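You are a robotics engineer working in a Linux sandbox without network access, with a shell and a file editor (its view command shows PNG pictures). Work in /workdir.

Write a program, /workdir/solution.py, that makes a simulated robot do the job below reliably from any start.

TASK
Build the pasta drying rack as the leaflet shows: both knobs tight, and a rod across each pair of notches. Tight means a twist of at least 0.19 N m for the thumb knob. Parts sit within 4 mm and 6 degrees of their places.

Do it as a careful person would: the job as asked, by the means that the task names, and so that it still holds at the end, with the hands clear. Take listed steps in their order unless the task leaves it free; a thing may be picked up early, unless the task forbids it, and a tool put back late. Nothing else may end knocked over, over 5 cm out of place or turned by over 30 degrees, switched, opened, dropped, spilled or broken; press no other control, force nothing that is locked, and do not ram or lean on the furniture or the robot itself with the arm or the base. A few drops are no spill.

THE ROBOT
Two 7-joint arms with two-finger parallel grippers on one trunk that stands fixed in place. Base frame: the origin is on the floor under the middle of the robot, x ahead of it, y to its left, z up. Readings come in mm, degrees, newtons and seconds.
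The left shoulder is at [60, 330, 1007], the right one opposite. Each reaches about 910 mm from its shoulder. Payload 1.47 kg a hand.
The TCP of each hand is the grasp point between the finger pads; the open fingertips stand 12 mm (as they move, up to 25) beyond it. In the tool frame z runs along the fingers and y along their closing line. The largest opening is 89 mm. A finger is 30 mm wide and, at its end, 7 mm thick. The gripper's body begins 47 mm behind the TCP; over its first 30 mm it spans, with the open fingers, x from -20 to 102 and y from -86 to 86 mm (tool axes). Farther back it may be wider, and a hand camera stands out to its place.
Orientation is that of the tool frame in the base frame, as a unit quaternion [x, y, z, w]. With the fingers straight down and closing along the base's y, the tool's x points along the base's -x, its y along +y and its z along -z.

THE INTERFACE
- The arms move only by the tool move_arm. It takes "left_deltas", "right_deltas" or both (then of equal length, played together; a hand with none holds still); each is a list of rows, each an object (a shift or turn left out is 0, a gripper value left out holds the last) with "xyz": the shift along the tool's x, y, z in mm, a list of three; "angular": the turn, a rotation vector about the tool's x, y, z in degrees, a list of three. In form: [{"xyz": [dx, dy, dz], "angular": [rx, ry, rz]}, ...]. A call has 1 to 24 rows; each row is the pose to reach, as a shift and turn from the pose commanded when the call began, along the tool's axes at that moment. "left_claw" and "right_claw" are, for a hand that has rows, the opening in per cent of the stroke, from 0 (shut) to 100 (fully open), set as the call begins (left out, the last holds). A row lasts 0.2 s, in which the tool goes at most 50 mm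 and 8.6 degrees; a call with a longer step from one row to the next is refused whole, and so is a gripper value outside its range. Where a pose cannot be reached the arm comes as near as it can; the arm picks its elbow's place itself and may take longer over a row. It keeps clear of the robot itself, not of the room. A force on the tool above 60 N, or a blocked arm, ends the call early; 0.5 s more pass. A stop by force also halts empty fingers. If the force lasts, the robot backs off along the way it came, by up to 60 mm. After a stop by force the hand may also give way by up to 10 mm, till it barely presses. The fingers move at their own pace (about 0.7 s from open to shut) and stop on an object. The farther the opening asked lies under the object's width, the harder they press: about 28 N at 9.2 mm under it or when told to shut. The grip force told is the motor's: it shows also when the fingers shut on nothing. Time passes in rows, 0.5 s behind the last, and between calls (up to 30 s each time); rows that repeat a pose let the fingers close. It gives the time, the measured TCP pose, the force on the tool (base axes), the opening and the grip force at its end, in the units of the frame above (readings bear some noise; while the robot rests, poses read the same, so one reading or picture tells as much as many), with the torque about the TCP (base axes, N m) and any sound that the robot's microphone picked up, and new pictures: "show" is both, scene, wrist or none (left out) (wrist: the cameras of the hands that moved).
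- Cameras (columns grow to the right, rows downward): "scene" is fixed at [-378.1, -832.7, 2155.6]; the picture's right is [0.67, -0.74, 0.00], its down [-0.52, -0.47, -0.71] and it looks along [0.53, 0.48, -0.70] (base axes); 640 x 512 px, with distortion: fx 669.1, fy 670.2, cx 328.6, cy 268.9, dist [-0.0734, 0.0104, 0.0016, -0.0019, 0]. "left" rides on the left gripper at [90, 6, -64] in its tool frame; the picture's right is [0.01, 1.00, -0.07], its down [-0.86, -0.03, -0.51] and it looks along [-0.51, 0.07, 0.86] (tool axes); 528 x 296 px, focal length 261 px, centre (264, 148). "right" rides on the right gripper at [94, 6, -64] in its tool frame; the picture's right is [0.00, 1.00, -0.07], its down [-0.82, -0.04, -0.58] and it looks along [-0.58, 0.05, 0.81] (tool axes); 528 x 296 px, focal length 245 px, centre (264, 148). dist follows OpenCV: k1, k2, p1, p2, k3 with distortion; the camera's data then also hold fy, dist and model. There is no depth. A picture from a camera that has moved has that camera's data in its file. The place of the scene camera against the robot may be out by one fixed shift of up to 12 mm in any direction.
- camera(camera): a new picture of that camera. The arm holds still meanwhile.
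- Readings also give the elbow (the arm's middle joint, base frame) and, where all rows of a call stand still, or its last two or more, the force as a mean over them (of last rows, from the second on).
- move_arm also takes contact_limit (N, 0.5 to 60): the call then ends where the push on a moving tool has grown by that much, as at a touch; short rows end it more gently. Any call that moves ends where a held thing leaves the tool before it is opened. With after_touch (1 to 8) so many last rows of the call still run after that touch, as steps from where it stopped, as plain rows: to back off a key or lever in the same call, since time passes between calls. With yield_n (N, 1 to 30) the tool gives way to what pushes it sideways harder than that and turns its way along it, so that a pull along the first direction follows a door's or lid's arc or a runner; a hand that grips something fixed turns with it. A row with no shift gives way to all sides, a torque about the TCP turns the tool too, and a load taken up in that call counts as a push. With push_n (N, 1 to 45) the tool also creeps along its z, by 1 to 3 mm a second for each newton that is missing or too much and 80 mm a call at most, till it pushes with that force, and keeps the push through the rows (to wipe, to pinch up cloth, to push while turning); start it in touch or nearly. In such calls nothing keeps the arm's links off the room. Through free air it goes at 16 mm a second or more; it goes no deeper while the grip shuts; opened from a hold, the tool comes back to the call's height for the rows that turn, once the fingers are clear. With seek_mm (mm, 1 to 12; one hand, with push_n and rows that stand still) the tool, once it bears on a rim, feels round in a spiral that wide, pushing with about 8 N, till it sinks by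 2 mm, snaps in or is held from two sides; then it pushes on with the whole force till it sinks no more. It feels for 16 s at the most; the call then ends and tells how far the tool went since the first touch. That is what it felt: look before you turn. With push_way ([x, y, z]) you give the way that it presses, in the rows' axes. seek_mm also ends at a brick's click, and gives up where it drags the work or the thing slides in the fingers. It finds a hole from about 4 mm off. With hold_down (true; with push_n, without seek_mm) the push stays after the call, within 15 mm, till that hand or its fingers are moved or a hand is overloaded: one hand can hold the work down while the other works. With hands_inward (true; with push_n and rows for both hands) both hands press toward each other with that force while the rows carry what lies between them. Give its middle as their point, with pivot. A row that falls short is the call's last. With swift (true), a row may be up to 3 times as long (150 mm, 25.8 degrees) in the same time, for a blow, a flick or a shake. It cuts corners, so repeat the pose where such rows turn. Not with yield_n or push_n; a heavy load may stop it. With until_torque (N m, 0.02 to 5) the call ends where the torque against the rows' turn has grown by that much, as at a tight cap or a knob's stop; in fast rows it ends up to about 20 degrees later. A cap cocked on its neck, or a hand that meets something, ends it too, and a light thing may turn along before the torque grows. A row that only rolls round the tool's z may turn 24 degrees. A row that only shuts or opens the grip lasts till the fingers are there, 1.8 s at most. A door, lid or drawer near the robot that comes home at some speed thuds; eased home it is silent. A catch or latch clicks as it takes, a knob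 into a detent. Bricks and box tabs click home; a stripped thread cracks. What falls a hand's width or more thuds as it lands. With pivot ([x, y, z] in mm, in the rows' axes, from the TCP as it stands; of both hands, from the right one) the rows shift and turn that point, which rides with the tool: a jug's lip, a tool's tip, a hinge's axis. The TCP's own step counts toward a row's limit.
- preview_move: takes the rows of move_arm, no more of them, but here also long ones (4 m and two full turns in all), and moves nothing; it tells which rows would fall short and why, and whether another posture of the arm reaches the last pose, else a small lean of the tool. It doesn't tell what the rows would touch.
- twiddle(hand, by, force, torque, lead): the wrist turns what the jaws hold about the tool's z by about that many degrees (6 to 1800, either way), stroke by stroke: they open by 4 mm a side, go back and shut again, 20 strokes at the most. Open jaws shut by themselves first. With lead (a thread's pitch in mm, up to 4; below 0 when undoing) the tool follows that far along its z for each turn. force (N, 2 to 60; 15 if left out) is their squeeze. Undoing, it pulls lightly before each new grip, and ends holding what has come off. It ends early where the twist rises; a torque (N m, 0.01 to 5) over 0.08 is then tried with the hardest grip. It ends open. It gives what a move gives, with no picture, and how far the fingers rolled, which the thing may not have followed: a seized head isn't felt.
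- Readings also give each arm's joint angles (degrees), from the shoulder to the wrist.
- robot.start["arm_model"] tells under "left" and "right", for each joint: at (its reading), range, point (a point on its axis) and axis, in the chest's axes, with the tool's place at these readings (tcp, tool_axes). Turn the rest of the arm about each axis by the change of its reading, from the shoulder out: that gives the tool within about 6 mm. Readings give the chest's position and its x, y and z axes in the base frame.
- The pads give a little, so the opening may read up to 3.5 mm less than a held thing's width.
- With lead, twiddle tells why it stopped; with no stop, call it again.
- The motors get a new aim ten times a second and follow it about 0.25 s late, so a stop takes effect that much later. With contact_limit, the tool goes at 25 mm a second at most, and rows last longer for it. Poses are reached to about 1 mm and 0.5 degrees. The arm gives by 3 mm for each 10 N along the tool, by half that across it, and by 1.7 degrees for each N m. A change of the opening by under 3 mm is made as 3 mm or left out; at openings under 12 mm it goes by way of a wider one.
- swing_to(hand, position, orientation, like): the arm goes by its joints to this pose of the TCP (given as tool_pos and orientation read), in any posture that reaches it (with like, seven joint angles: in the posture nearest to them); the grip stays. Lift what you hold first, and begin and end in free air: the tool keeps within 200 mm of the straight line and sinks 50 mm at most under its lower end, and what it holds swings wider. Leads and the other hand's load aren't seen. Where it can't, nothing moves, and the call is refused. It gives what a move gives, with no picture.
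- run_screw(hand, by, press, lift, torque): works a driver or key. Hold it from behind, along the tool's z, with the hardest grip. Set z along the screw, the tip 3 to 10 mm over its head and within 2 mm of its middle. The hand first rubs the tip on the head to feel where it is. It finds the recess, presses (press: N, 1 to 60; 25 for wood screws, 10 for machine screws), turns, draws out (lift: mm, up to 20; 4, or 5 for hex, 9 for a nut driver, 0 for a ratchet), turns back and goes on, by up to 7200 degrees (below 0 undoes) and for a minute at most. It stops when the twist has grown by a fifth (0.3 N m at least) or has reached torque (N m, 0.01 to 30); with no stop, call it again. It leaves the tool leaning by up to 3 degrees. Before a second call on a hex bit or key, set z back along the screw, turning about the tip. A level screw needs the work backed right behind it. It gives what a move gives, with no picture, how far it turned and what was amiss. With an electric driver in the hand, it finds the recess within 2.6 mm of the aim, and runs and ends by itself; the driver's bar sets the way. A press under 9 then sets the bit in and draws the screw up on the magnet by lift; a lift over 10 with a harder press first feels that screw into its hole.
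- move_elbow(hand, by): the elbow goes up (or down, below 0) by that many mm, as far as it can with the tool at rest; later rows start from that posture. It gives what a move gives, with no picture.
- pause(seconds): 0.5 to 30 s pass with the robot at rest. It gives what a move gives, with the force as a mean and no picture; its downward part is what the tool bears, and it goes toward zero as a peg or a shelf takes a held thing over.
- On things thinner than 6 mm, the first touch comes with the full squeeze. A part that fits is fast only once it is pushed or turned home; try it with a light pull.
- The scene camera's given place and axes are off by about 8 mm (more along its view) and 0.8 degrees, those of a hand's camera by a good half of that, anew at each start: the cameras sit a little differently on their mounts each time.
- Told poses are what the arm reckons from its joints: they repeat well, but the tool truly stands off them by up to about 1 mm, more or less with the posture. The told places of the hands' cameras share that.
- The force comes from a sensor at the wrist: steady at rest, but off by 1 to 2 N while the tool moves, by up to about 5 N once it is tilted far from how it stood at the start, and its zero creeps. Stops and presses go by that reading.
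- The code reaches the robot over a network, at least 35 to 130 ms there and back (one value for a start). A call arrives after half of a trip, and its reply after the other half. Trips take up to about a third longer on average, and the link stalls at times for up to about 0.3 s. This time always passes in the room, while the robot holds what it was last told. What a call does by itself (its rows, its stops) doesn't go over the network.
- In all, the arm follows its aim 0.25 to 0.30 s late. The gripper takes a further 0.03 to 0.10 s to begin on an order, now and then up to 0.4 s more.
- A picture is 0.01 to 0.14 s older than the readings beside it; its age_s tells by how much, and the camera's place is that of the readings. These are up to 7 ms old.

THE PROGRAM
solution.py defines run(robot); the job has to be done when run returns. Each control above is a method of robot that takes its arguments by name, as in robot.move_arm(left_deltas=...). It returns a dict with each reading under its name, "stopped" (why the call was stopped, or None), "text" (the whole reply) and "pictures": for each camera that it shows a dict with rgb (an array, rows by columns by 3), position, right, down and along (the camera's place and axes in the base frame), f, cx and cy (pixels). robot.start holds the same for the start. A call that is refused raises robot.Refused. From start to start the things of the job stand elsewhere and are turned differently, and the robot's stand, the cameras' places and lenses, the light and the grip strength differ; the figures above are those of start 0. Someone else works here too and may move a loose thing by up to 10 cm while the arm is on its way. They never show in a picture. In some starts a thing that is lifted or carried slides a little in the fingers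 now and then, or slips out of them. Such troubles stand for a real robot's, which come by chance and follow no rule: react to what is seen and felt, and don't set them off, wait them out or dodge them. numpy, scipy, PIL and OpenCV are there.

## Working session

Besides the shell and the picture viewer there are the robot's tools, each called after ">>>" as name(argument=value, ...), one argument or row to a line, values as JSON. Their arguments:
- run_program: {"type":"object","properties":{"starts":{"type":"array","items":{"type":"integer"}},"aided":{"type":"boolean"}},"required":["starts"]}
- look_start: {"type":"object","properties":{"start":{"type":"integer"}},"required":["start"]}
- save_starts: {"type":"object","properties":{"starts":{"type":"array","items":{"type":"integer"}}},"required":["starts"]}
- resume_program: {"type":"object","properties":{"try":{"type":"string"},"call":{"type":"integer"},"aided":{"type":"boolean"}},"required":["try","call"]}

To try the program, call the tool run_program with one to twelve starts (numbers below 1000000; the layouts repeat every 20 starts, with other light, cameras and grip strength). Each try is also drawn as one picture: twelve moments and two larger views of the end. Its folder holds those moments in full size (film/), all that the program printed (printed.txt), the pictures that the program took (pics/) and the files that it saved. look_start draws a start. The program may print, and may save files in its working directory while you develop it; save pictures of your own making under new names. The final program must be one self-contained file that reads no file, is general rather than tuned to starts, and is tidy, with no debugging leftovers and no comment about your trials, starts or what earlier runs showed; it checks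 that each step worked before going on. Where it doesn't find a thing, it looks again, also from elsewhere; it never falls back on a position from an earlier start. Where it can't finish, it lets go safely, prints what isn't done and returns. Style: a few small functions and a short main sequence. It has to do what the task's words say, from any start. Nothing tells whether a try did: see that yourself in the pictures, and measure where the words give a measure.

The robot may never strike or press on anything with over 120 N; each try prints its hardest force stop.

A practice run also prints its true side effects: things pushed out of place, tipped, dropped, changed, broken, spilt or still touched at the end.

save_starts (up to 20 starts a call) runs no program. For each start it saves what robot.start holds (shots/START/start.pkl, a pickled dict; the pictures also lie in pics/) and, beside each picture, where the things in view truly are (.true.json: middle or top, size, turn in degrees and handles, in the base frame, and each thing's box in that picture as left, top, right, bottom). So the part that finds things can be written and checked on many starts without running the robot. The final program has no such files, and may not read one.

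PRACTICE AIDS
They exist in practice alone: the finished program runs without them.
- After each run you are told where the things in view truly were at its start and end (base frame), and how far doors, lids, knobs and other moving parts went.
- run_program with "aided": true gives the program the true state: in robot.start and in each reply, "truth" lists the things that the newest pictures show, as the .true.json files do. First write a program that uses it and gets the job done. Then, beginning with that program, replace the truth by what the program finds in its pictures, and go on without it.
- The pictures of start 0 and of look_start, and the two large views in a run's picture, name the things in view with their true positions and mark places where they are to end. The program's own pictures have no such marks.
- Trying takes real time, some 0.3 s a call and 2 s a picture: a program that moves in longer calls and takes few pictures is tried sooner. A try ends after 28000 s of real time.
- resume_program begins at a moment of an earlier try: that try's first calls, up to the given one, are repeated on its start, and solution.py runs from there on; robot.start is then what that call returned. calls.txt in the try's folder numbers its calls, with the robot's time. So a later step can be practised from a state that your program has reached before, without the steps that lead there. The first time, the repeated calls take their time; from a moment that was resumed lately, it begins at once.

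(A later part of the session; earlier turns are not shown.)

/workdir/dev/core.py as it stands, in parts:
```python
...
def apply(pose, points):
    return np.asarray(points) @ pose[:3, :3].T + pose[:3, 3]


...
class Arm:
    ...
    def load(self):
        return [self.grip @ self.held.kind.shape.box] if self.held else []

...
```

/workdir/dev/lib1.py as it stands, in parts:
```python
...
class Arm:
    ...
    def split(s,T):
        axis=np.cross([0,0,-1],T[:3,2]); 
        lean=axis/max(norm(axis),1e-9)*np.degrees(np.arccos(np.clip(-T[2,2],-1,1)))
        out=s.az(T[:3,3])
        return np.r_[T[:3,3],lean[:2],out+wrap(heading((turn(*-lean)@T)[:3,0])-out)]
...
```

```bash
cd /workdir/dev && cat p1_vision.py
```

```text
"""Builds the pasta drying rack: posts, crossbars, thumb knobs, then rods.

The parts are found with the hand cameras, by colour first and then by fitting their edges.
Lengths are in mm and angles in degrees. A pose is a 4x4 matrix in the base frame; that of a
part includes the size of the kit. A box is the matrix that maps the cube of +-1 onto it.
"""
from collections import namedtuple
from dataclasses import dataclass
from itertools import product

import cv2
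import numpy as np
from numpy.linalg import inv, norm
from scipy.sparse.csgraph import dijkstra
from scipy.spatial import ConvexHull
from scipy.spatial.transform import Rotation


class Setback(Exception):
    """A step did not work out; the job goes on from what is known now."""


# ---------------------------------------------------------------- geometry

CUBE = np.array(list(product((-1., 1.), repeat=3)))


def shift(x=0., y=0., z=0.):
    pose = np.eye(4)
    pose[:3, 3] = x, y, z
    return pose


def turn(x=0., y=0., z=0.):
    pose = np.eye(4)
    pose[:3, :3] = cv2.Rodrigues(np.radians([x, y, z], dtype=float))[0]
    return pose


def nudge(x):
    return shift(*x[:3]) @ turn(*x[3:6])


def grow(factor):
    return np.diag([factor, factor, factor, 1.])


def about(pose, change):
    """The pose after a change made at its own origin, along the base frame's axes."""
    return shift(*pose[:3, 3]) @ change @ shift(*-pose[:3, 3]) @ pose


def rigid(pose):
    return pose @ grow(1 / norm(pose[:3, 0]))


def rotvec(pose):
    return Rotation.from_matrix(rigid(pose)[:3, :3]).as_rotvec(degrees=True)


def apply(pose, points):
    return np.asarray(points) @ pose[:3, :3].T + pose[:3, 3]


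def unit(vectors):
    return vectors / (norm(vectors, axis=-1, keepdims=True) + 1e-12)


def distance(a, b):
    return norm(a[:3, 3] - b[:3, 3])


def box(*spans):
    """A box from three spans, each a length about the middle or a pair of limits."""
    low, high = np.array([(-s / 2, s / 2) if np.isscalar(s) else s for s in spans]).T
    return shift(*(low + high) / 2) @ np.diag([*(high - low) / 2, 1])


def block(*spans):
    return apply(box(*spans), CUBE)


def drum(diameter, *heights):
    return np.array([apply(turn(z=angle), [diameter / 2, 0, z])
                     for angle in range(0, 360, 15) for z in heights])


def box_faces(boxes):
    planes = np.c_[np.r_[np.eye(3), -np.eye(3)], -np.ones(6)] @ inv(np.reshape(boxes, (-1, 4, 4)))
    return planes / norm(planes[..., :3], axis=-1, keepdims=True)


def hidden(eye, points, solids):
    """Which points lie behind or in any of the convex solids, each given by its face planes."""
    near = (solids @ np.r_[eye, 1])[..., None] + .05
    far = solids @ np.c_[points, np.ones(len(points))].T + .05
    crossing = near / (near - far + 1e-12)
    enter = np.where(near > 0, np.where(far < 0, crossing, 2), 0).max(1)
    leave = np.where((near < 0) & (far > 0), crossing, 1).min(1)
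    return (enter < leave).any(0)


# ---------------------------------------------------------------- the kit

class Shape:
    """A union of convex solids, with sample points along its edges, from the height `sunk` up."""

    def __init__(self, *solids, pitch=3, sunk=-np.inf):
        hulls = [ConvexHull(corners) for corners in solids]
        faces = [np.unique(hull.equations.round(5), axis=0) for hull in hulls]
        self.faces = np.array([np.resize(f, (max(map(len, faces)), 4)) for f in faces])
        self.corners = np.concatenate(solids)
        self.box = box(*zip(self.corners.min(0), self.corners.max(0)))
        edges = np.array([row for hull in hulls for row in self.sample_edges(hull, pitch)])
        depth = (self.faces[..., :3] @ edges[:, 0].T + self.faces[..., 3:]).max(1)
        self.edges = edges[((depth < .01).sum(0) < 2) & (edges[:, 0, 2] > sunk)].transpose(1, 0, 2)

    @staticmethod
    def sample_edges(hull, pitch):
        for i, neighbours in enumerate(hull.neighbors):
            for j in neighbours[neighbours > i]:
                normals = hull.equations[[i, j], :3]
                if normals[0] @ normals[1] < .9999:
                    a, b = hull.points[np.intersect1d(*hull.simplices[[i, j]])]
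                    count = int(norm(b - a) / pitch) + 1
                    for k in range(count):
                        yield a + (b - a) * (k + .5) / count, (b - a) / norm(b - a), *normals

    def outline(self, eye):
        """Points on the rims and creases that show from there, with the ways along and outward."""
        points, along, first, second = self.edges
        faces_first, faces_second = (((eye - points) * n).sum(1) > 0 for n in (first, second))
        shown = (faces_first != faces_second) | (faces_first & ((first * second).sum(1) < .75))
        shown[shown] = ~hidden(eye, points[shown], self.faces)
        return np.array([points, along, unit(first + second)])[:, shown]


@dataclass(eq=False)
class Kind:
    name: str
    count: int
    shape: Shape
    colour: tuple  # limits of warmth, greenness and brightness, as log ratios to the table's
    rests: list  # poses over the table in which to look for it, the usual one first
    guises: list  # turns that its patch of colour does not tell apart
    twins: list  # turns that leave it the same
    spread: tuple = (3, 3, 1, 1, 1, 3)  # how far it is likely to be shifted and turned from its known pose
    handles: tuple = ()  # where to take it: the fingers close along y
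    width: float = 0  # between the fingers
    play: float = 0  # how much wider they open to let go
    pads: tuple = ()  # where the handle may lie on a finger (off its middle, from its tip), the surest first
    lift: float = 0  # how far it goes straight up from a place, and down to one
    push: float = 0  # the force, in N, with which it is set in
    sinks: float = 0  # how far under the rim of its seat it then comes, at least


def spins(step, end=360):
    return [turn(z=angle) for angle in range(0, end, step)]


def rolls(step):
    return [turn(x=angle) for angle in range(0, 360, step)]


def crossbar():
    half = [np.r_[block(22, (a, b), (-1, 9)), block(22, (a + 2 * (a > 7), b - 2 * (b < 116)), (9, 11))]
            for a, b in ((6.2, 29.4), (42.6, 61.4), (74.6, 93.4), (106.6, 116))]
    half.append(block((6.2, 11), 12.4, (-1, 11)))
    return Shape(block(22, 232, (-11, -1)), *half, *(apply(turn(z=180), solid) for solid in half))


def thumb_knob():
    head = np.r_[drum(27.6, -6.5, 4.2), drum(27, 5.2), drum(25.4, 6)]
    return Shape(head, drum(17.5, -14, -6.5), drum(6.5, -14.1, -14), pitch=2)


WOOD = (.16, .8), (-.1, .2), (-.4, 1)

BASE = Kind('base', 1, Shape(block(240, 120, (0, 28)), pitch=6), ((-.55, -.1), (.09, .5), (-1.2, .4)),
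            rests=[shift()], guises=[shift()], twins=spins(180), spread=(3, 3, .01, .01, .01, 2))
POST = Kind('post', 2, Shape(block(20, 20, (-158, 12)), block(11, 11, (12, 33)), drum(6, 33, 45), sunk=-138), WOOD,
            rests=[shift(z=166), shift(z=14) @ turn(y=90), shift(z=38) @ turn(y=90)],
            guises=[*spins(30, 90), *shift(z=20) @ spins(30, 90), turn(x=180)], twins=spins(90),
            handles=(shift(),), width=20, play=13, pads=((0, 15), (0, 6), (10, 5), (-10, 5)),
            lift=48, push=8, sinks=12)
BAR = Kind('crossbar', 2, crossbar(), ((.25, 1.2), (-.4, -.03), (-1.6, -.1)),
           rests=[shift(z=17), shift(z=39)], twins=spins(180),
           guises=[shift(y=slide) @ turn(y=roll) for slide in (0, -11, 11) for roll in range(0, 360, 90)],
           handles=(turn(z=90), *(shift(y=52) @ turn(z=90) @ roll for roll in rolls(90))),
           width=22, play=11, pads=((0, 8), (0, 3), (0, -2)), lift=52, push=6, sinks=26)
KNOB = Kind('knob', 2, thumb_knob(), ((-.36, .05), (-.12, .05), (-3, -.45)),
            rests=[shift(z=20), shift(z=42)],
            guises=rolls(180) + [spin @ turn(x=tilt) for spin in spins(30) for tilt in (90, 58)],
            twins=spins(10), handles=(shift(), shift(z=-3)), width=28, play=10,
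            pads=((0, 8), (0, 3), (7, 6), (-7, 6), (10, 4), (-10, 4)), lift=28, push=5, sinks=2.2)
ROD = Kind('rod', 6, Shape(apply(turn(y=90), drum(12, -119.3, 119.3))), WOOD,
           rests=[shift(z=24), shift(z=10), shift(z=34), shift(z=203)], guises=[shift()],
           twins=[spin @ roll for spin in spins(180) for roll in rolls(15)],
           handles=(shift(), shift(x=35), shift(x=-35)), width=12, play=6, pads=((0, 9), (0, 4)),
           lift=34, push=3.5, sinks=7)
KINDS = BASE, POST, BAR, ROD, KNOB


class Part:
    def __init__(self, kind, pose):
        self.kind, self.pose = kind, pose
        self.origin = pose  # where it can be put back

    @property
    def box(self):
        return self.pose @ self.kind.shape.box

    @property
    def width(self):
        return self.kind.width * norm(self.pose[:3, 0])

    def aligned(self, pose):
        """Of the equal ways to tell its pose, the one that is turned most like this one."""
        return max(self.pose @ self.kind.twins, key=lambda twin: (twin * pose)[:3, :3].sum())


# ---------------------------------------------------------------- vision

REACHES = 16, 12, 10, 8, 6, 4, 3, 2, 2  # how many pixels away edges are looked for, round by round
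BEVEL = .3  # how far, as a rule, edges seem to lie in- or outside their places
Fit = namedtuple('Fit', 'pose share count')
Match = namedtuple('Match', 'view points outward edge normal weight')


def merit(fit):
    return fit.count * (fit.share - .55)


def camera_pose(picture):
    pose = shift(*picture['position'])
    axes = np.c_[picture['right'], picture['down'], picture['along']]
    pose[:3, :3] = Rotation.from_matrix(axes).as_matrix()
    return pose


class Camera:
    """What is learnt of a hand camera: the error of its told pose, and the table's colour in it."""
    error = np.eye(4)
    grey = None


class View:
    """A picture from a hand camera, with the boxes of what the hand put in its way."""

    def __init__(self, picture, camera, screens):
        self.image = cv2.GaussianBlur(np.float32(picture['rgb']), (0, 0), .7)
        self.size = np.array(self.image.shape[1::-1])
        self.lens = np.array([[picture['f'], 0, picture['cx'] - .5],
                              [0, picture['f'], picture['cy'] - .5], [0, 0, 1]])
        self.told, self.camera, self.screens = camera_pose(picture), camera, list(screens)

    @property
    def pose(self):
        return self.told @ self.camera.error

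    def pixels(self, points):
        """Where points, given in the camera's frame, show."""
        return points @ self.lens[:2].T / np.maximum(points[:, 2:], 1)

    def unscreened(self, boxes=()):
        mask = np.ones(self.image.shape[:2], np.float32)
        for screen in (*self.screens, *boxes):
            corners = apply(inv(self.pose) @ screen, CUBE)
            if corners[:, 2].min() > 1:
                cv2.fillConvexPoly(mask, cv2.convexHull(np.int32(self.pixels(corners))), 0)
        return mask

    def likeness(self, kind):
        """How well each pixel has that kind's colour, from 0 to 1."""
        red, green, blue = np.log((self.image + 8) / (self.camera.grey + 8)).transpose(2, 0, 1)
        traits = np.dstack([red - blue, green - (red + blue) / 2, (red + green + blue) / 3])
        excess = (traits - traits.clip(*np.float32(kind.colour).T)) / np.float32([.08, .04, .15])
        return np.exp(-(excess ** 2).sum(2))

    def rectify(self, image, plane, size):
        """The image as it lies on a plane, whose pose takes map cells to the base frame."""
        warp = self.lens @ (inv(self.pose) @ plane)[:3, [0, 1, 3]]
        return cv2.warpPerspective(image, warp, size, flags=cv2.INTER_LINEAR | cv2.WARP_INVERSE_MAP)

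    def match_edges(self, shape, pose, boxes, reach):
        """For each outline point in sight: the nearest edge in the picture, its normal and weight."""
        to_camera = inv(self.pose) @ pose
        points, along, outward = shape.outline(inv(to_camera)[:3, 3])
        at, ahead = (self.pixels(apply(to_camera, p)) for p in (points, points + along / 2))
        keep = ((at > reach + 3) & (at < self.size - reach - 4)).all(1)
        keep[keep] = ~hidden(self.pose[:3, 3], apply(pose, points[keep]), box_faces(self.screens + boxes))
        if not keep.any():
            return None
        at, along = at[keep], unit(ahead - at)[keep]
        normal = along[:, ::-1] * [1, -1]
        steps = np.arange(-reach - 1, reach + 1.1, .5)
        lines = at[:, None] + normal[:, None] * steps[:, None]
        profile = np.mean([cv2.remap(self.image, np.float32(lines + along[:, None] * k), None,
                                     cv2.INTER_CUBIC) for k in (-1, 0, 1)], 0).clip(1)
        offset, strength = steepest(profile, steps, reach)
        return Match(self, points[keep], outward[keep], at + normal * offset[:, None], normal,
                     np.clip(strength / 10, 0, 1))


def steepest(profiles, steps, reach):
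    """Place and height of the steepest colour step in each profile, favouring the middle."""
    level = profiles.mean((1, 2), keepdims=True)
    light = (profiles / level) ** 2.2 * level / 2.2
    slope = norm(light[:, 2:] - light[:, :-2], axis=2)
    before, here, after, steps = slope[:, :-2], slope[:, 1:-1], slope[:, 2:], steps[2:-2]
    score = np.where((here >= before) & (here > after), here * np.exp(-(steps / reach) ** 2), 0)
    place = steps + (after - before) / np.maximum(2 * here - before - after, 1e-3) / 4
    best = np.arange(len(score)), score.argmax(1)
    return place[best].clip(-reach, reach), score[best]


def fit_edges(shape, views, boxes, posed, spread, rounds):
    """Finds the x with which posed(x, view) lays the shape on the edges in all the views.

    spread is how far each entry of x is expected to be from 0. Also gives the share of the
    outline in sight that then lies on an edge, and the number of points in sight.
    """
    spread = np.r_[spread, BEVEL]
    x = np.zeros(len(spread))

    def misses(x):
        seen = [m.view.pixels(apply(inv(m.view.pose) @ posed(x, m.view), m.points + m.outward * x[-1]))
                for m in matches]
        return np.concatenate([((at - m.edge) * m.normal).sum(1) for at, m in zip(seen, matches)])

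    for reach in REACHES[-rounds:]:
        matches = list(filter(None, (v.match_edges(shape, posed(x, v), boxes, reach) for v in views)))
        if not matches:
            return x, 0., 0
        strength = np.concatenate([m.weight for m in matches])
        miss = misses(x)
        slopes = np.array([(misses(x + e / 1000) - miss) * 1000 for e in np.diag(spread)])
        step = np.zeros(len(x))
        for _ in range(5):
            weighted = slopes * strength / (1 + ((miss + step @ slopes) * 4 / reach) ** 2)
            step = -np.linalg.solve(weighted @ slopes.T + np.eye(len(x)), weighted @ miss + x / spread)
        x = x + step * spread
    return x, np.mean((strength > .3) & (abs(miss + step @ slopes) < 1)), len(miss)


def fit_pose(kind, pose, views, boxes, spread):
    """The pose near this one that suits the views best, from a narrow search and a wide one."""
    fits = [fit_edges(kind.shape, views, boxes, lambda x, _: about(pose, nudge(x)), spread, n) for n in (3, 6)]
    x, share, count = max(fits, key=lambda fit: fit[1] - norm(fit[0][:6] / spread) / 30)
    return Fit(about(pose, nudge(x)), share, count)


def fit_guise(kind, pose, views, boxes):
    """Of the ways in which a part may lie about there, the one that explains most."""
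    middle = shift(*kind.shape.box[:3, 3])
    fits = [fit_pose(kind, pose @ middle @ guise @ inv(middle), views, boxes, (6, 6, 3, 4, 4, 12))
            for guise in kind.guises]
    return max(fits, key=merit)


CELL = 2.5
MAP, MAP_SIZE = shift(200, -650) @ grow(CELL), (300, 550)


def colour_map(layers, heights):
    """The mean, over the views and these heights, of a likeness laid out on the table's map."""
    total = sum(view.rectify(layer, shift(z=z) @ MAP, MAP_SIZE) for view, layer in layers for z in heights)
    return total[..., 0] / (total[..., 1] + .3 * len(heights))


def footprint(length, width, yaw):
    """A filter for a rectangle that stands out from its surroundings."""
    half = int(np.hypot(length, width) / 2 / CELL) + 6
    y, x = np.mgrid[-half:half + 1, -half:half + 1] * CELL
    local = np.dstack([x, y]) @ turn(z=yaw)[:2, :2]
    body = (abs(local) < [length / 2, width / 2]).all(2)
    rim = abs((abs(local) - [length * .56, width * .56]).max(2) - 6) < 4
    return np.float32(body / body.sum() - rim / rim.sum())


def patches(kind, rest, views, boxes):
    """Where on the table the kind's colour and size show, at this rest: scores and poses, the best first."""
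    masks = [view.unscreened(boxes) for view in views]
    layers = [(view, np.dstack([view.likeness(kind) * mask, mask])) for view, mask in zip(views, masks)]
    corners = apply(rest, kind.shape.corners)
    low, high = corners.min(0), corners.max(0)
    length, width, height = high - low
    seen = colour_map(layers, np.linspace(low[2], high[2], int(height / 20) + 3)[1:-1])
    yaws = range(0, 180, 3 if max(length, width) > 50 else 180)
    scores = np.array([cv2.filter2D(seen, -1, footprint(length, width, yaw)) for yaw in yaws])
    best = scores.max(0)
    peaks = np.argwhere((best == cv2.dilate(best, np.ones((13, 13)))) & (best > .1))
    return [(best[row, col], shift(*apply(MAP, [col, row, 0])) @ turn(z=yaws[scores[:, row, col].argmax()])
             @ shift(*-(low + high)[:2] / 2) @ rest)
            for row, col in sorted(peaks, key=lambda peak: -best[tuple(peak)])]


def find_leaflet(views, table):
    """The box of the leaflet on its stand: the slanted plane on which the views' print agrees."""
    prints = []
    for view in views:
        light = np.log(view.image.mean(2) + 8)
        detail = cv2.GaussianBlur(light, (0, 0), 1) - cv2.GaussianBlur(light, (0, 0), 3)
        prints.append(np.tanh(detail * 15) * cv2.erode(view.unscreened(), np.ones((15, 15))))

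    def rated(foot):
        flat = np.array([v.rectify(p, foot @ grow(5) @ shift(x=-140), (280, 56)) for v, p in zip(views, prints)])
        agreement = np.convolve((flat.sum(0) ** 2 - (flat ** 2).sum(0)).sum(0), np.ones(80), 'same')
        return agreement.max(), foot @ shift(x=5 * (agreement.argmax() - 140))

    def best(feet):
        return max(map(rated, feet), key=lambda item: item[0])[1]

    foot = best(rigid(table) @ turn(z=yaw - 90) @ shift(y=ahead) @ turn(x=60)
                for yaw, ahead in product(range(-24, 25, 3), range(450, 1000, 8)))
    for step in (2, 2, 1, 1):
        foot = best(about(foot, shift(x=2 * x) @ turn(y=y, z=z)) for x, y, z in product((-step, 0, step), repeat=3))
    return foot @ box(500, (-20, 330), (-150, 3))
```

```bash
cd /workdir/dev && python3 show.py 283 189 195 207 212 && python3 - <<'E'
import pickle,glob
L=pickle.load(open(glob.glob('../runs/034_start283/**/log.pkl',recursive=True)[0],'rb'))
print(type(L), len(L))
for i in (184,190,191,192,193,205,210,211):
    e=L[i]
    print(i, type(e), (e if not isinstance(e,(tuple,list,dict)) else [type(x) for x in e]) if i==184 else '')
E
cat harness.py | head -60
```

```text
<class 'tuple'> 2


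# ---- dev harness
import pickle as _pk, time as _tm, traceback as _tb
np.set_printoptions(precision=1, suppress=True, linewidth=200)
class _Rec:
    def __init__(s, r):
        s.r, s.start, s.Refused, s.log = r, r.start, r.Refused, []
    def __getattr__(s, name):
        def call(**kw):
            try: rep = getattr(s.r, name)(**kw)
            except s.Refused as e:
                s.log.append((name, kw, str(e), '')); raise
            s.log.append((name, kw, rep, ''))
            return rep
        return call
_run = run
def run(robot):
    rec = _Rec(robot); t0 = _tm.process_time()
    try: _run(rec)
    except Exception: print(_tb.format_exc()[-500:])
    finally: _pk.dump((robot.start, rec.log), open('log.pkl', 'wb'))Traceback (most recent call last):
  File "<stdin>", line 5, in <module>
IndexError: tuple index out of range
```

View /workdir/dev/a.png

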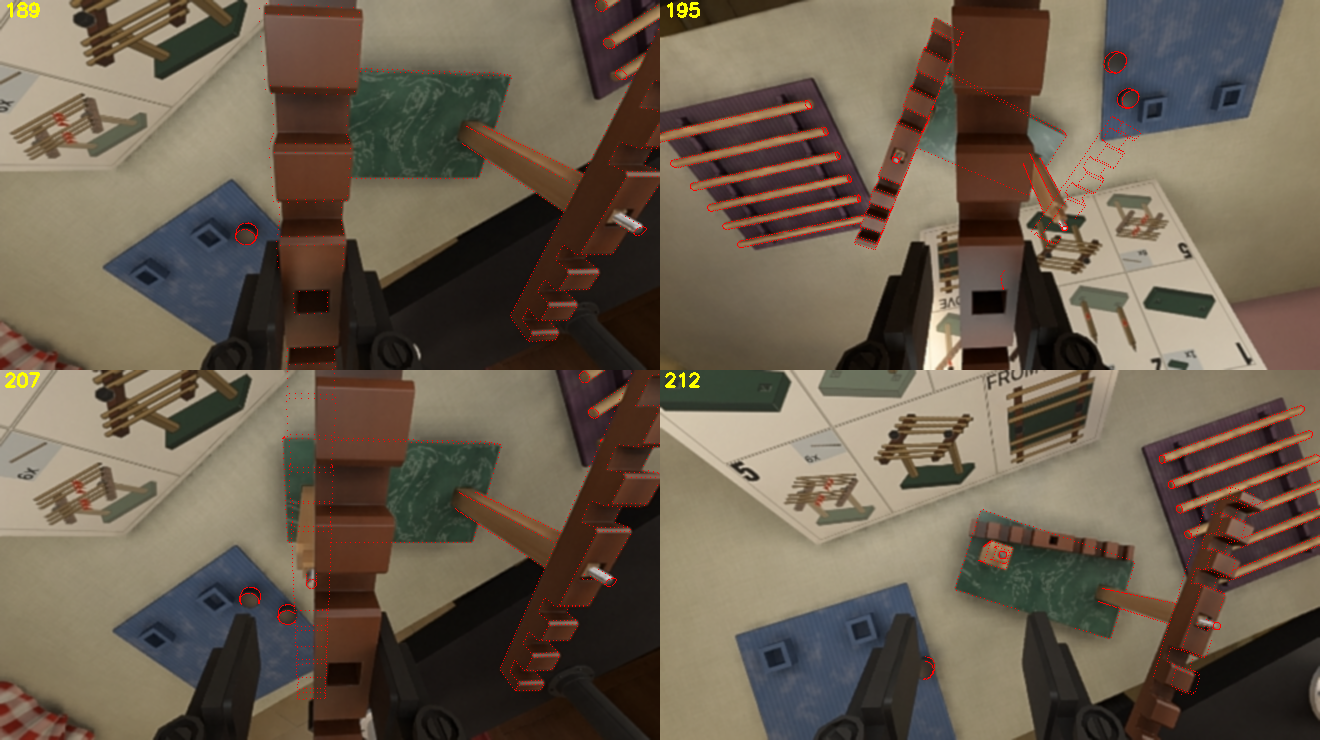

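```bash
cd /workdir/dev && python3 - <<'E'
import pickle,glob
st,L=pickle.load(open(glob.glob('../runs/034_start283/**/log.pkl',recursive=True)[0],'rb'))
for i in (183,184,185,191,192,193,205,209,210,211):
    n,kw,rep,_=L[i-1]
    print(i,n,rep['t'], rep['left_ft_force'], rep['left_torque'], rep['left_gripper_width'], rep['left_grasp_force'], rep.get('sound'), [k for k in rep if 'sound' in k or 'heard' in k])
print(L[191][2]['text'][:700])
print(L[210][2]['text'][:500])
for i in (191,192,193):
    print([t for t in L[i-1][2]['truth'] if 'crossbar' in str(t)][:3])
E
```

```text
Traceback (most recent call last):
  File "<stdin>", line 5, in <module>
KeyError: 't'
```

```bash
cd /workdir/dev && python3 - <<'E'
import pickle,glob
st,L=pickle.load(open(glob.glob('../runs/034_start283/**/log.pkl',recursive=True)[0],'rb'))
print([k for k in L[191][2]])
for i in (184,185,190,191,192,193,205,208,210,211):
    n,kw,rep,_=L[i]
    print(i,n,rep.get('t'), rep.get('left_ft_force'), rep.get('left_torque'), rep.get('left_gripper_width'), rep.get('left_grasp_force'))
print(L[192][2]['text'][:300])
print([l for l in L[211][2]['text'].split('\n') if not l.startswith(('left','right','chest'))])
for i in (191,192,193):
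    print([t for t in L[i][2]['truth'] if 'crossbar' in str(t)][:3])
E
```

```text
['stopped', 'text', 't', 'left_tool_pos', 'left_orientation', 'left_ft_force', 'left_mean force', 'left_torque', 'left_gripper_width', 'left_grasp_force', 'left_joint angles', 'left_elbow', 'right_tool_pos', 'right_orientation', 'right_ft_force', 'right_mean force', 'right_torque', 'right_gripper_width', 'right_grasp_force', 'right_joint angles', 'right_elbow', "left joints allow a turn about the tool's z of", 'chest position', 'chest axes', 'truth', 'pictures']
184 move_arm 322.9 [0.1, 0.3, -1.1] [-0.04, 0.02, 0.02] 21.6 27.6
185 swing_to 324.6 [0.0, 1.0, -1.1] [-0.16, -0.02, 0.02] 21.6 28.1
190 move_arm 333.6 [0.0, 0.5, 0.1] [-0.11, 0.0, 0.03] 21.6 27.7
191 move_arm 335.5 [0.0, 0.7, -0.3] [-0.1, -0.01, 0.02] 32.8 0.0
192 move_arm 337.3 [0.0, 1.2, -1.3] [-0.18, 0.0, 0.0] 32.8 0.1
193 swing_to 341.0 [0.2, 0.5, -1.3] [-0.08, 0.03, 0.01] 32.8 0.1
205 swing_to 360.3 [-0.1, 0.7, -1.3] [-0.09, -0.03, 0.01] 44.0 0.0
208 camera None None None None None
210 swing_to 365.5 [-0.1, 0.6, -1.0] [-0.12, -0.05, -0.02] 44.0 0.1
211 camera None None None None None
t: 337.3
left_tool_pos: [521.3, 109.9, 1019.2]
left_orientation: [0.929, -0.371, -0.002, 0.0]
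left_ft_force: [0.0, 1.2, -1.3]
left_torque: [-0.18, 0.0, 0.0]
left_gripper_width: 32.8
left_grasp_force: 0.1
left_joint angles: [23.4, 6.6, 2.3, 100.4, -0.2, 73.2, -17.8]
left_elbow: [138.0, 294.2, 1292.0]
['taken']
[{'name': 'notched crossbar', 'centre': [517.0, 105.0, 933.0], 'size': [228.0, 22.0, 22.0], 'yaw': 136.0, 'tilt': 0, 'foot_top_z': [922.0, 944.0]}, {'name': 'notched crossbar', 'centre': [399.0, -19.0, 932.0], 'size': [228.0, 22.0, 22.0], 'yaw': 136.0, 'tilt': 0, 'foot_top_z': [922.0, 943.0]}]
[{'name': 'notched crossbar', 'centre': [517.0, 105.0, 1003.0], 'size': [228.0, 22.0, 22.0], 'yaw': 136.0, 'tilt': 0, 'foot_top_z': [992.0, 1014.0]}, {'name': 'notched crossbar', 'centre': [399.0, -19.0, 932.0], 'size': [228.0, 22.0, 22.0], 'yaw': 136.0, 'tilt': 0, 'foot_top_z': [922.0, 943.0]}]
[{'name': 'notched crossbar', 'centre': [412.0, 52.0, 1099.0], 'size': [228.0, 22.0, 22.0], 'yaw': -19.0, 'tilt': 0, 'foot_top_z': [1088.0, 1110.0]}, {'name': 'notched crossbar', 'centre': [399.0, -19.0, 932.0], 'size': [228.0, 22.0, 22.0], 'yaw': 136.0, 'tilt': 0, 'foot_top_z': [922.0, 943.0]}]
```

```bash
cd /workdir/dev && ls ../runs | wc -l && du -sh ../runs && df -h /workdir | tail -1 && cat > cling.py <<'E'
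import pickle,glob,sys,numpy as np
tot=0
for f in sorted(glob.glob('../runs/'+sys.argv[1]+'*/**/log.pkl',recursive=True)):
    st,L=pickle.load(open(f,'rb'))
    for i in range(2,len(L)-1):
        n,kw,rep,_=L[i]
        if n!='move_arm' or not isinstance(rep,dict): continue
        for s in ('left','right'):
            p=L[i-1][2]
            if kw.get(s+'_claw',0)>5 and isinstance(p,dict) and p.get(s+'_grasp_force',0)>10 and isinstance(L[i+1][2],dict) and 'truth' in rep and 'truth' in L[i+1][2] and L[i+1][0]=='move_arm':
                tot+=1
                tcp=np.array(rep[s+'_tool_pos'])
                for a in rep['truth']:
                    if 'centre' not in a: continue
                    c=np.array(a['centre'])
                    if np.linalg.norm(c-tcp)<90:
                        bs=[np.array(b['centre']) for b in L[i+1][2]['truth'] if b['name']==a['name']]
                        d=min(np.linalg.norm(b-c) for b in bs) if bs else 0
                        if d>15: print(f.split('/')[2],i,a['name'],c,round(d))
print(tot)
E
timeout 550 python3 cling.py 0
```

```text
133
12G	../runs
/dev/vda        252G   16G   66G  20% /Traceback (most recent call last):
  File "/workdir/dev/cling.py", line 4, in <module>
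    st,L=pickle.load(open(f,'rb'))
    ^^^^
ValueError: too many values to unpack (expected 2)
```

```bash
cd /workdir/dev && sed -i "s/    st,L=pickle.load(open(f,'rb'))/    D=pickle.load(open(f,'rb'))\n    if len(D)!=2: continue\n    st,L=D/" cling.py && timeout 550 python3 cling.py 0 2>&1 | tail -20
```

```text
021_start37 241 notched crossbar [560. -53. 929.] 67
021_start37 351 notched crossbar [557. -52. 929.] 70
025_start220 946 drying rod [596. -71. 964.] 27
025_start220 946 drying rod [600. -77. 953.] 15
025_start221 816 drying rod [552.  77. 956.] 16
025_start221 816 drying rod [533.  49. 956.] 17
025_start221 816 drying rod [514.  20. 957.] 17
029_start250 329 notched crossbar [558.  17. 914.] 144
029_start250 329 thumb knob [557.  18. 940.] 168
034_start283 191 notched crossbar [517. 105. 933.] 70
1544
```

```bash
cd /workdir/dev && cat ../runs/021_start37/printed.txt; python3 - <<'E'
import pickle,glob,numpy as np
st,L=pickle.load(open(glob.glob('../runs/021_start37/**/log.pkl',recursive=True)[0],'rb'))
for i in list(range(238,250))+list(range(348,356)):
    n,kw,rep,_=L[i]
    if n=='camera' or not isinstance(rep,dict): continue
    s='left' if 'left_deltas' in kw or kw.get('hand')=='left' else 'right'
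    print(i,n,rep.get('t'), rep[s+'_tool_pos'], rep.get(s+'_ft_force'), rep.get(s+'_gripper_width'), rep.get(s+'_grasp_force'), kw.get(s+'_claw'),[t['centre'] for t in rep['truth'] if 'crossbar' in t['name']])
E
```

```text
Setback: DROP post 142.
Setback: DROP crossbar 237.
Setback: there is no crossbar that can be taken.
Setback: there is no crossbar that can be taken.
Setback: there is no crossbar that can be taken.
Setback: there is no crossbar that can be taken.
Setback: there is no crossbar that can be taken.
Setback: there is no crossbar that can be taken.
Setback: there is no crossbar that can be taken.
Not done: crossbar, knob, knob, rod, rod, rod, rod, rod, rod.
239 move_arm 414.2 [558.3, -51.2, 995.0] [-0.2, 0.3, -0.2] 22.0 28.4 None [[445.0, 364.0, 756.0], [558.0, -51.0, 977.0]]
240 move_arm 419.0 [558.4, -51.8, 944.2] [-0.1, 0.3, 0.3] 22.0 28.0 None [[445.0, 364.0, 756.0], [559.0, -52.0, 927.0]]
241 move_arm 421.0 [558.5, -51.8, 944.0] [0.1, 0.5, -0.4] 33.4 0.0 36.88772964050197 [[445.0, 364.0, 756.0], [560.0, -53.0, 929.0]]
242 move_arm 422.8 [558.4, -50.9, 1013.4] [0.0, -0.1, -0.4] 33.1 0.1 None [[445.0, 364.0, 756.0], [562.0, -56.0, 996.0]]
243 swing_to 427.2 [482.0, -15.5, 1114.5] [-0.1, 0.0, -0.3] 33.1 0.1 None [[445.0, 364.0, 756.0], [479.0, -10.0, 1097.0]]
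245 swing_to 431.5 [537.7, 62.7, 1114.4] [0.0, 0.0, -0.8] 33.1 0.1 None [[445.0, 364.0, 756.0], [541.0, 58.0, 1097.0]]
247 swing_to 435.1 [522.9, -32.7, 1058.3] [-0.2, -0.1, -0.5] 33.1 0.1 None [[445.0, 364.0, 756.0], [517.0, -34.0, 1041.0]]
249 swing_to 436.8 [513.1, 18.1, 1066.6] [-0.2, -0.1, -1.2] 33.1 0.2 None [[445.0, 364.0, 756.0], [511.0, 12.0, 1050.0]]
349 move_arm 589.7 [556.0, -52.7, 995.1] [-0.2, -0.6, -0.7] 22.0 27.7 None [[556.0, -53.0, 977.0], [523.0, 46.0, 776.0]]
350 move_arm 594.5 [557.2, -52.8, 944.9] [-0.1, 0.0, 0.3] 22.0 28.2 None [[557.0, -53.0, 927.0], [523.0, 46.0, 776.0]]
351 move_arm 596.3 [557.2, -52.9, 944.7] [0.0, -0.2, -0.7] 33.4 0.1 36.88772964050197 [[557.0, -52.0, 929.0], [523.0, 46.0, 776.0]]
352 move_arm 598.2 [556.4, -52.2, 1014.3] [-0.2, -0.2, -0.7] 33.4 0.1 None [[556.0, -51.0, 999.0], [523.0, 46.0, 776.0]]
353 swing_to 602.5 [481.9, -15.6, 1114.0] [0.5, 0.3, -0.9] 33.4 0.0 None [[483.0, -16.0, 1098.0], [523.0, 46.0, 776.0]]
355 swing_to 606.8 [537.8, 63.1, 1114.2] [-0.1, 0.1, -0.5] 33.4 0.0 None [[537.0, 64.0, 1099.0], [523.0, 46.0, 776.0]]
```

```bash
cd /workdir/dev && python3 - <<'E'
import pickle,glob,numpy as np
from scipy.spatial.transform import Rotation as R
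np.set_printoptions(precision=1,suppress=True)
for run,rng in (('021_start37',list(range(228,275))+list(range(344,380))),('034_start283',range(183,212))):
  st,L=pickle.load(open(glob.glob('../runs/'+run+'/**/log.pkl',recursive=True)[0],'rb'))
  for i in rng:
    n,kw,rep,_=L[i]
    if n=='camera' or not isinstance(rep,dict): continue
    s='left' if 'left_deltas' in kw or kw.get('hand')=='left' else 'right'
    p=np.array(rep[s+'_tool_pos']); r=R.from_quat(rep[s+'_orientation'])
    rel=min((r.inv().apply(np.array(t['centre'])-p) for t in rep['truth'] if 'crossbar' in t['name']),key=np.linalg.norm)
    if np.linalg.norm(rel)<60: print(i,n[:5],s[0],rep.get('t'), rep.get(s+'_gripper_width'), rep.get(s+'_grasp_force'), rel)
    last=rep['t']
E
```

```text
228 move_ l 400.4 44.1 0.1 [-0.1 -0.1 17.2]
230 move_ l 402.6 22.0 27.8 [-0.2 -0.3 17.3]
231 move_ l 404.4 22.0 27.9 [ 0.6 -0.2 17.6]
232 swing l 405.8 22.0 28.0 [ 0.5 -0.1 17.7]
233 swing l 407.2 22.0 27.4 [-0.1 -0.4 17.6]
234 swing l 408.4 22.0 28.3 [ 0.7  0.2 17.4]
235 move_ l 410.2 25.8 0.1 [-0.3  0.5 17. ]
236 move_ l 412.0 22.0 28.0 [ 0.4 -0.3 17.5]
237 swing l 413.2 22.0 27.8 [-0.2 -0.  18. ]
239 move_ l 414.2 22.0 28.4 [-0.2 -0.4 18. ]
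240 move_ l 419.0 22.0 28.0 [ 0.4  0.5 17.2]
241 move_ l 421.0 33.4 0.0 [ 0.6  1.8 15. ]
242 move_ l 422.8 33.1 0.1 [ 0.3  6.2 17.4]
243 swing l 427.2 33.1 0.1 [-0.4  6.3 17.5]
245 swing l 431.5 33.1 0.1 [ 0.3  5.7 17.4]
247 swing l 435.1 33.1 0.1 [-0.2  5.4 17.5]
249 swing l 436.8 33.1 0.2 [ 0.4  5.6 16.9]
250 swing l 438.3 33.1 0.0 [-0.5  6.4 17.2]
252 swing l 440.0 33.1 0.1 [-0.5  5.1 16.6]
253 swing l 441.7 33.1 0.1 [-0.1  6.3 17.6]
255 swing l 446.6 33.1 0.1 [ 0.2  6.7 17. ]
257 swing l 450.9 33.1 0.0 [ 0.   5.8 17.3]
259 swing l 453.3 33.1 0.1 [-0.   5.6 17.5]
260 swing l 455.4 33.1 0.1 [ 0.3  6.3 17.6]
262 swing l 457.0 33.1 0.1 [-0.5  6.  17. ]
263 swing l 458.3 33.1 0.0 [ 0.   5.4 16.5]
264 swing l 459.7 33.1 0.1 [ 0.2  5.7 16.7]
266 swing l 461.4 33.1 0.1 [-0.4  5.5 16.5]
267 swing l 462.9 33.1 0.0 [-0.1  5.1 17.6]
269 swing l 470.1 33.1 0.2 [-0.4  5.5 17. ]
271 swing l 474.5 33.1 0.0 [-0.1  6.1 16.7]
273 swing l 478.1 33.1 0.0 [-0.1  5.4 16.8]
344 swing l 584.9 22.0 28.3 [ 0.1  0.4 18. ]
345 swing l 586.2 22.0 27.9 [ 0.5 -0.1 18. ]
346 swing l 587.6 22.0 28.0 [ 0.   0.1 18. ]
347 swing l 588.7 22.0 27.5 [-0.1  0.2 18.2]
349 move_ l 589.7 22.0 27.7 [-0.2  0.3 18.1]
350 move_ l 594.5 22.0 28.2 [-0.3  0.  17.9]
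351 move_ l 596.3 33.4 0.1 [ 0.3 -0.9 15.7]
352 move_ l 598.2 33.4 0.1 [ 0.3 -1.3 15.3]
353 swing l 602.5 33.4 0.0 [-0.7 -0.9 16. ]
355 swing l 606.8 33.4 0.0 [-0.1 -1.2 15.2]
357 swing l 610.4 33.4 0.0 [-0.1 -0.9 15.4]
359 swing l 612.0 33.4 0.1 [-0.2 -1.3 16. ]
360 swing l 613.5 33.4 0.1 [-0.1 -1.9 15.7]
362 swing l 615.2 33.4 0.2 [ 0.3 -5.  17.7]
363 swing l 616.9 33.1 0.0 [-0.1 -5.9 18.4]
365 swing l 621.9 33.1 0.0 [ 0.  -5.2 18.6]
367 swing l 626.2 33.1 0.1 [ 0.2 -6.  18. ]
369 swing l 628.8 33.1 0.0 [ 0.  -5.7 18.2]
370 swing l 631.0 33.1 0.0 [-0.5 -5.4 17.7]
372 swing l 632.5 33.1 0.1 [ 0.  -5.3 18.3]
373 swing l 633.9 33.1 0.1 [-0.2 -5.8 18.1]
374 swing l 635.3 33.1 0.1 [-0.3 -5.5 18.2]
376 swing l 637.0 33.1 0.0 [ 0.5 -5.7 17.9]
377 swing l 638.5 33.1 0.0 [ 0.2 -5.6 18.3]
379 swing l 645.8 33.1 0.1 [-0.2 -5.9 18.2]
183 move_ l 321.1 21.6 28.1 [-0.1  0.2 17.7]
184 move_ l 322.9 21.6 27.6 [-0.4  0.4 16.8]
185 swing l 324.6 21.6 28.1 [-0.2  0.4 17.5]
186 swing l 326.3 21.6 27.9 [-0.4  0.2 17.3]
187 swing l 327.4 21.6 27.6 [-0.4  0.2 17.1]
189 move_ l 328.9 21.6 27.9 [-0.4  0.1 17.2]
190 move_ l 333.6 21.6 27.7 [ 0.4  0.2 17.6]
191 move_ l 335.5 32.8 0.0 [-0.3  6.5 16.6]
192 move_ l 337.3 32.8 0.1 [ 0.3  6.5 16.2]
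193 swing l 341.0 32.8 0.1 [ 0.3  6.6 16.5]
195 swing l 344.9 32.8 0.0 [-0.3  5.6 16.6]
197 swing l 348.1 32.8 0.1 [ 0.4  6.2 16.7]
199 swing l 349.8 32.8 0.0 [-0.1  6.1 17.4]
200 swing l 351.3 32.8 0.0 [-0.3  6.4 17.3]
202 swing l 353.7 32.8 0.1 [ 0.1  5.6 16.7]
204 move_ l 357.7 44.0 0.1 [ 0.1 11.  15.2]
205 swing l 360.3 44.0 0.0 [-0.4 11.3 15.5]
207 swing l 362.4 44.0 0.0 [-0.6 11.5 16. ]
```

```bash
cd /workdir && sed -n '189,195p' runs/034_start283/calls.txt | cut -c1-120; cat > solution.py <<'E'
import numpy as np
def run(robot):
    def mv(tag, xyz=(0,0,0), n=5, **kw):
        rows=[{'xyz':[v*(k+1)/n for v in xyz]} for k in range(n)]
        r=robot.move_arm(left_deltas=rows, show='wrist', **kw)
        print(tag, r['t'], r['left_tool_pos'], r['left_ft_force'], r['left_gripper_width'], r['left_grasp_force'], [t['centre'] for t in r['truth'] if 'crossbar' in t['name']])
    mv('still')
    mv('up', (0,0,-50))
    mv('shut', left_claw=0)
    mv('down', (0,0,50), n=17, contact_limit=6)
    mv('open', left_claw=36.9)
    mv('up', (0,0,-15))
E
```

```text
189 327.5 s camera
190 328.9 s move_arm
191 333.6 s move_arm
192 335.5 s move_arm
193 337.3 s move_arm
194 341.0 s swing_to
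195 341.1 s camera
```

>>> resume_program(
  try="034_start283",
  call=192,
  aided=true,
)

```text
start 283: the program ran to its end; ended at 348 s after 6 calls; force stops 0; side effects: pasta bar is still touched; picture: runs/035_start283/film.png
truly, at the start (base frame, mm): green marble base middle [459.0, 46.0, 758.0], turned -134.0 degrees; rack post middle [520.0, 428.0, 852.0], turned 86.0 degrees; notched crossbar middle [330.0, 386.0, 763.0], turned -98.0 degrees; rack post middle [503.0, 311.0, 852.0], turned -98.0 degrees; notched crossbar middle [387.0, 378.0, 763.0], turned -98.0 degrees; drying rod middle [330.0, -283.0, 770.0], turned 175.0 degrees; drying rod middle [370.0, -287.0, 770.0], turned 175.0 degrees; drying rod middle [410.0, -291.0, 770.0], turned 175.0 degrees; drying rod middle [450.0, -294.0, 770.0], turned 175.0 degrees; drying rod middle [488.0, -298.0, 770.0], turned -5.0 degrees; drying rod middle [528.0, -302.0, 770.0], turned -5.0 degrees; thumb knob middle [473.0, 273.0, 762.0], turned -34.0 degrees; thumb knob middle [417.0, 258.0, 762.0], turned 15.0 degrees; purple drying mat middle [429.0, -292.0, 756.0], turned -95.0 degrees; pasta rack leaflet middle [725.0, 92.0, 885.0], turned -94.0 degrees; blue drying mat middle [428.0, 372.0, 757.0], turned -98.0 degrees
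truly, at the end (base frame, mm): green marble base middle [459.0, 46.0, 758.0], turned -134.0 degrees; rack post middle [521.0, 110.0, 854.0], turned 46.0 degrees; notched crossbar middle [521.0, 110.0, 949.0], turned 137.0 degrees; rack post middle [398.0, -18.0, 854.0], turned -134.0 degrees; notched crossbar middle [399.0, -19.0, 932.0], turned 136.0 degrees; drying rod middle [330.0, -283.0, 770.0], turned 175.0 degrees; drying rod middle [370.0, -287.0, 770.0], turned 175.0 degrees; drying rod middle [410.0, -291.0, 770.0], turned 175.0 degrees; drying rod middle [450.0, -294.0, 770.0], turned 175.0 degrees; drying rod middle [488.0, -298.0, 770.0], turned -5.0 degrees; drying rod middle [528.0, -302.0, 770.0], turned -5.0 degrees; thumb knob middle [473.0, 273.0, 762.0], turned -34.0 degrees; thumb knob middle [417.0, 258.0, 762.0], turned 15.0 degrees; pasta rack leaflet middle [725.0, 92.0, 885.0], turned -94.0 degrees; blue drying mat middle [428.0, 372.0, 757.0], turned -98.0 degrees; purple drying mat middle [429.0, -292.0, 756.0], turned -95.0 degrees
still 337.1 [521.9, 109.5, 949.5] [0.0, 0.7, -0.5] 32.8 0.0 [[517.0, 105.0, 933.0], [399.0, -19.0, 932.0]]
up 338.8 [521.2, 110.0, 999.6] [0.0, 0.6, -0.9] 32.8 0.0 [[517.0, 106.0, 983.0], [399.0, -19.0, 932.0]]
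shut 340.6 [521.1, 110.1, 999.4] [-0.1, 0.6, -0.4] 21.6 27.9 [[521.0, 110.0, 982.0], [399.0, -19.0, 932.0]]
down 344.6 [521.5, 110.0, 949.6] [0.1, 0.4, -0.3] 21.6 28.0 [[522.0, 110.0, 932.0], [399.0, -19.0, 932.0]]
open 346.7 [521.5, 110.1, 949.4] [0.1, 0.5, -1.2] 32.8 0.1 [[521.0, 110.0, 934.0], [399.0, -19.0, 932.0]]
up 348.3 [520.9, 109.7, 964.4] [0.1, 0.6, -1.5] 32.8 0.0 [[521.0, 110.0, 949.0], [399.0, -19.0, 932.0]]
```

```bash
cd /workdir && ls runs/035_start283/pics | head -20; cat > solution.py <<'E'
import numpy as np
def run(robot):
    def mv(tag, xyz=(0,0,0), n=5, **kw):
        rows=[{'xyz':[v*(k+1)/n for v in xyz]} for k in range(n)]
        r=robot.move_arm(left_deltas=rows, show='wrist', **kw)
        print(tag, r['t'], r['left_tool_pos'], r['left_ft_force'], r['left_gripper_width'], r['left_grasp_force'], [t['centre'] for t in r['truth'] if 'crossbar' in t['name']][0])
    mv('shut', left_claw=0)
    mv('open', left_claw=30)
    mv('open', left_claw=36.9)
    mv('open', left_claw=43)
    mv('open', left_claw=50)
    mv('open', left_claw=57)
    mv('open', left_claw=65)
    mv('up', (0,0,-15))
E
python3 - <<'E'
from PIL import Image
import glob
fs=sorted(glob.glob('/workdir/runs/035_start283/pics/*left.png'))
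ims=[Image.open(f).crop((170,150,360,296)).resize((570,438),Image.LANCZOS) for f in (fs[-3],fs[-1])]
o=Image.new('RGB',(1140,438)); [o.paste(im,(570*i,0)) for i,im in enumerate(ims)]; o.save('/workdir/dev/a.png')
E
```

```text
226_left.json
226_left.png
227_left.json
227_left.png
228_left.json
228_left.png
230_left.json
230_left.png
231_left.json
231_left.png
232_left.json
232_left.png
```

View /workdir/dev/a.png

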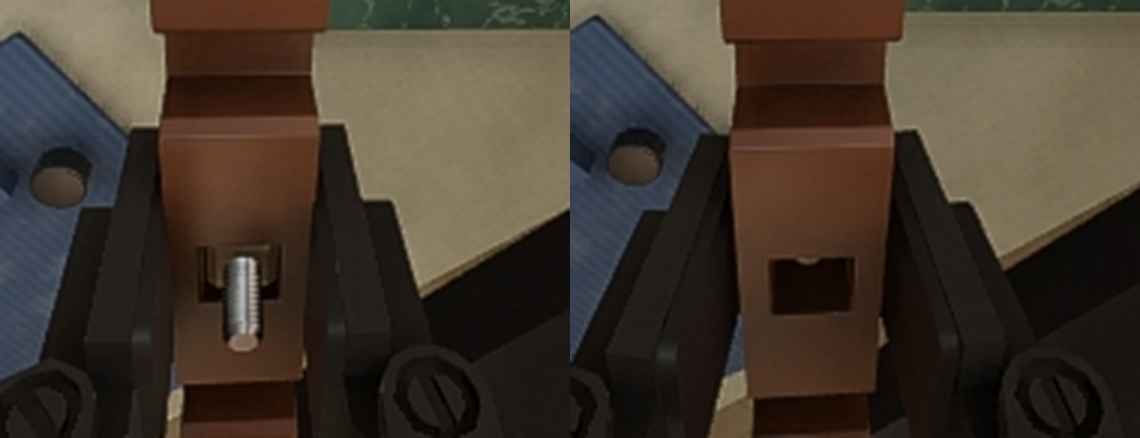

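>>> resume_program(
  try="034_start283",
  call=192,
  aided=true,
)

```text
start 283: the program ran to its end; ended at 350 s after 8 calls; force stops 0; side effects: pasta bar is still touched; picture: runs/036_start283/film.png
truly, at the start (base frame, mm): green marble base middle [459.0, 46.0, 758.0], turned -134.0 degrees; rack post middle [520.0, 428.0, 852.0], turned 86.0 degrees; notched crossbar middle [330.0, 386.0, 763.0], turned -98.0 degrees; rack post middle [503.0, 311.0, 852.0], turned -98.0 degrees; notched crossbar middle [387.0, 378.0, 763.0], turned -98.0 degrees; drying rod middle [330.0, -283.0, 770.0], turned 175.0 degrees; drying rod middle [370.0, -287.0, 770.0], turned 175.0 degrees; drying rod middle [410.0, -291.0, 770.0], turned 175.0 degrees; drying rod middle [450.0, -294.0, 770.0], turned 175.0 degrees; drying rod middle [488.0, -298.0, 770.0], turned -5.0 degrees; drying rod middle [528.0, -302.0, 770.0], turned -5.0 degrees; thumb knob middle [473.0, 273.0, 762.0], turned -34.0 degrees; thumb knob middle [417.0, 258.0, 762.0], turned 15.0 degrees; purple drying mat middle [429.0, -292.0, 756.0], turned -95.0 degrees; pasta rack leaflet middle [725.0, 92.0, 885.0], turned -94.0 degrees; blue drying mat middle [428.0, 372.0, 757.0], turned -98.0 degrees
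truly, at the end (base frame, mm): green marble base middle [459.0, 46.0, 758.0], turned -134.0 degrees; rack post middle [513.0, 102.0, 872.0], turned 47.0 degrees; notched crossbar middle [509.0, 97.0, 951.0], turned 137.0 degrees; rack post middle [398.0, -18.0, 854.0], turned -134.0 degrees; notched crossbar middle [399.0, -19.0, 932.0], turned 136.0 degrees; drying rod middle [330.0, -283.0, 770.0], turned 175.0 degrees; drying rod middle [370.0, -287.0, 770.0], turned 175.0 degrees; drying rod middle [410.0, -291.0, 770.0], turned 175.0 degrees; drying rod middle [450.0, -294.0, 770.0], turned 175.0 degrees; drying rod middle [488.0, -298.0, 770.0], turned -5.0 degrees; drying rod middle [528.0, -302.0, 770.0], turned -5.0 degrees; thumb knob middle [473.0, 273.0, 762.0], turned -34.0 degrees; thumb knob middle [417.0, 258.0, 762.0], turned 15.0 degrees; pasta rack leaflet middle [725.0, 92.0, 885.0], turned -94.0 degrees; blue drying mat middle [428.0, 372.0, 757.0], turned -98.0 degrees; purple drying mat middle [429.0, -292.0, 756.0], turned -95.0 degrees
shut 337.3 [521.9, 109.4, 949.5] [0.0, 0.6, -0.1] 21.6 27.9 [522.0, 109.0, 932.0]
open 339.2 [521.1, 110.4, 949.4] [0.0, 0.7, -1.0] 26.4 0.1 [521.0, 110.0, 933.0]
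open 341.0 [521.1, 110.4, 949.6] [0.2, 0.7, 0.1] 32.8 0.0 [517.0, 106.0, 933.0]
open 342.8 [521.1, 110.4, 949.4] [0.3, 0.8, -1.0] 38.4 0.0 [515.0, 104.0, 933.0]
open 344.7 [521.1, 110.4, 949.3] [0.4, 0.9, -0.8] 44.4 0.1 [513.0, 102.0, 934.0]
open 346.5 [521.4, 110.4, 949.0] [0.6, 1.2, -1.9] 50.4 0.1 [511.0, 100.0, 934.0]
open 348.3 [521.4, 110.3, 948.1] [1.0, 1.7, -4.4] 56.8 0.0 [509.0, 98.0, 935.0]
up 350.0 [521.2, 109.7, 965.0] [0.5, 0.9, -1.8] 57.2 0.0 [509.0, 97.0, 951.0]
```

```bash
cd /workdir && cat > solution.py <<'E'
import numpy as np
def run(robot):
    def mv(xyz=(0,0,0), n=5, **kw):
        rows=[{'xyz':[v*(k+1)/n for v in xyz]} for k in range(n)]
        r=robot.move_arm(left_deltas=rows, show='none', **kw)
        return r, [t['centre'] for t in r['truth'] if 'crossbar' in t['name']][0]
    z=0
    for d in (-5,-4,-3,-2.5,-2,-1.5,-1,-.6,-.3,0,.3,.6,1,1.5,2,0):
        mv((0,0,d-z)); z=d
        r,c=mv(left_claw=0)
        mv((0,0,-5)); z-=5
        r2,c2=mv(left_claw=36.9)
        print(d, r['left_tool_pos'][2], r['left_ft_force'][2], r['left_gripper_width'], r2['left_gripper_width'], np.subtract(c2,c))
E
```

```text
(no output)
```

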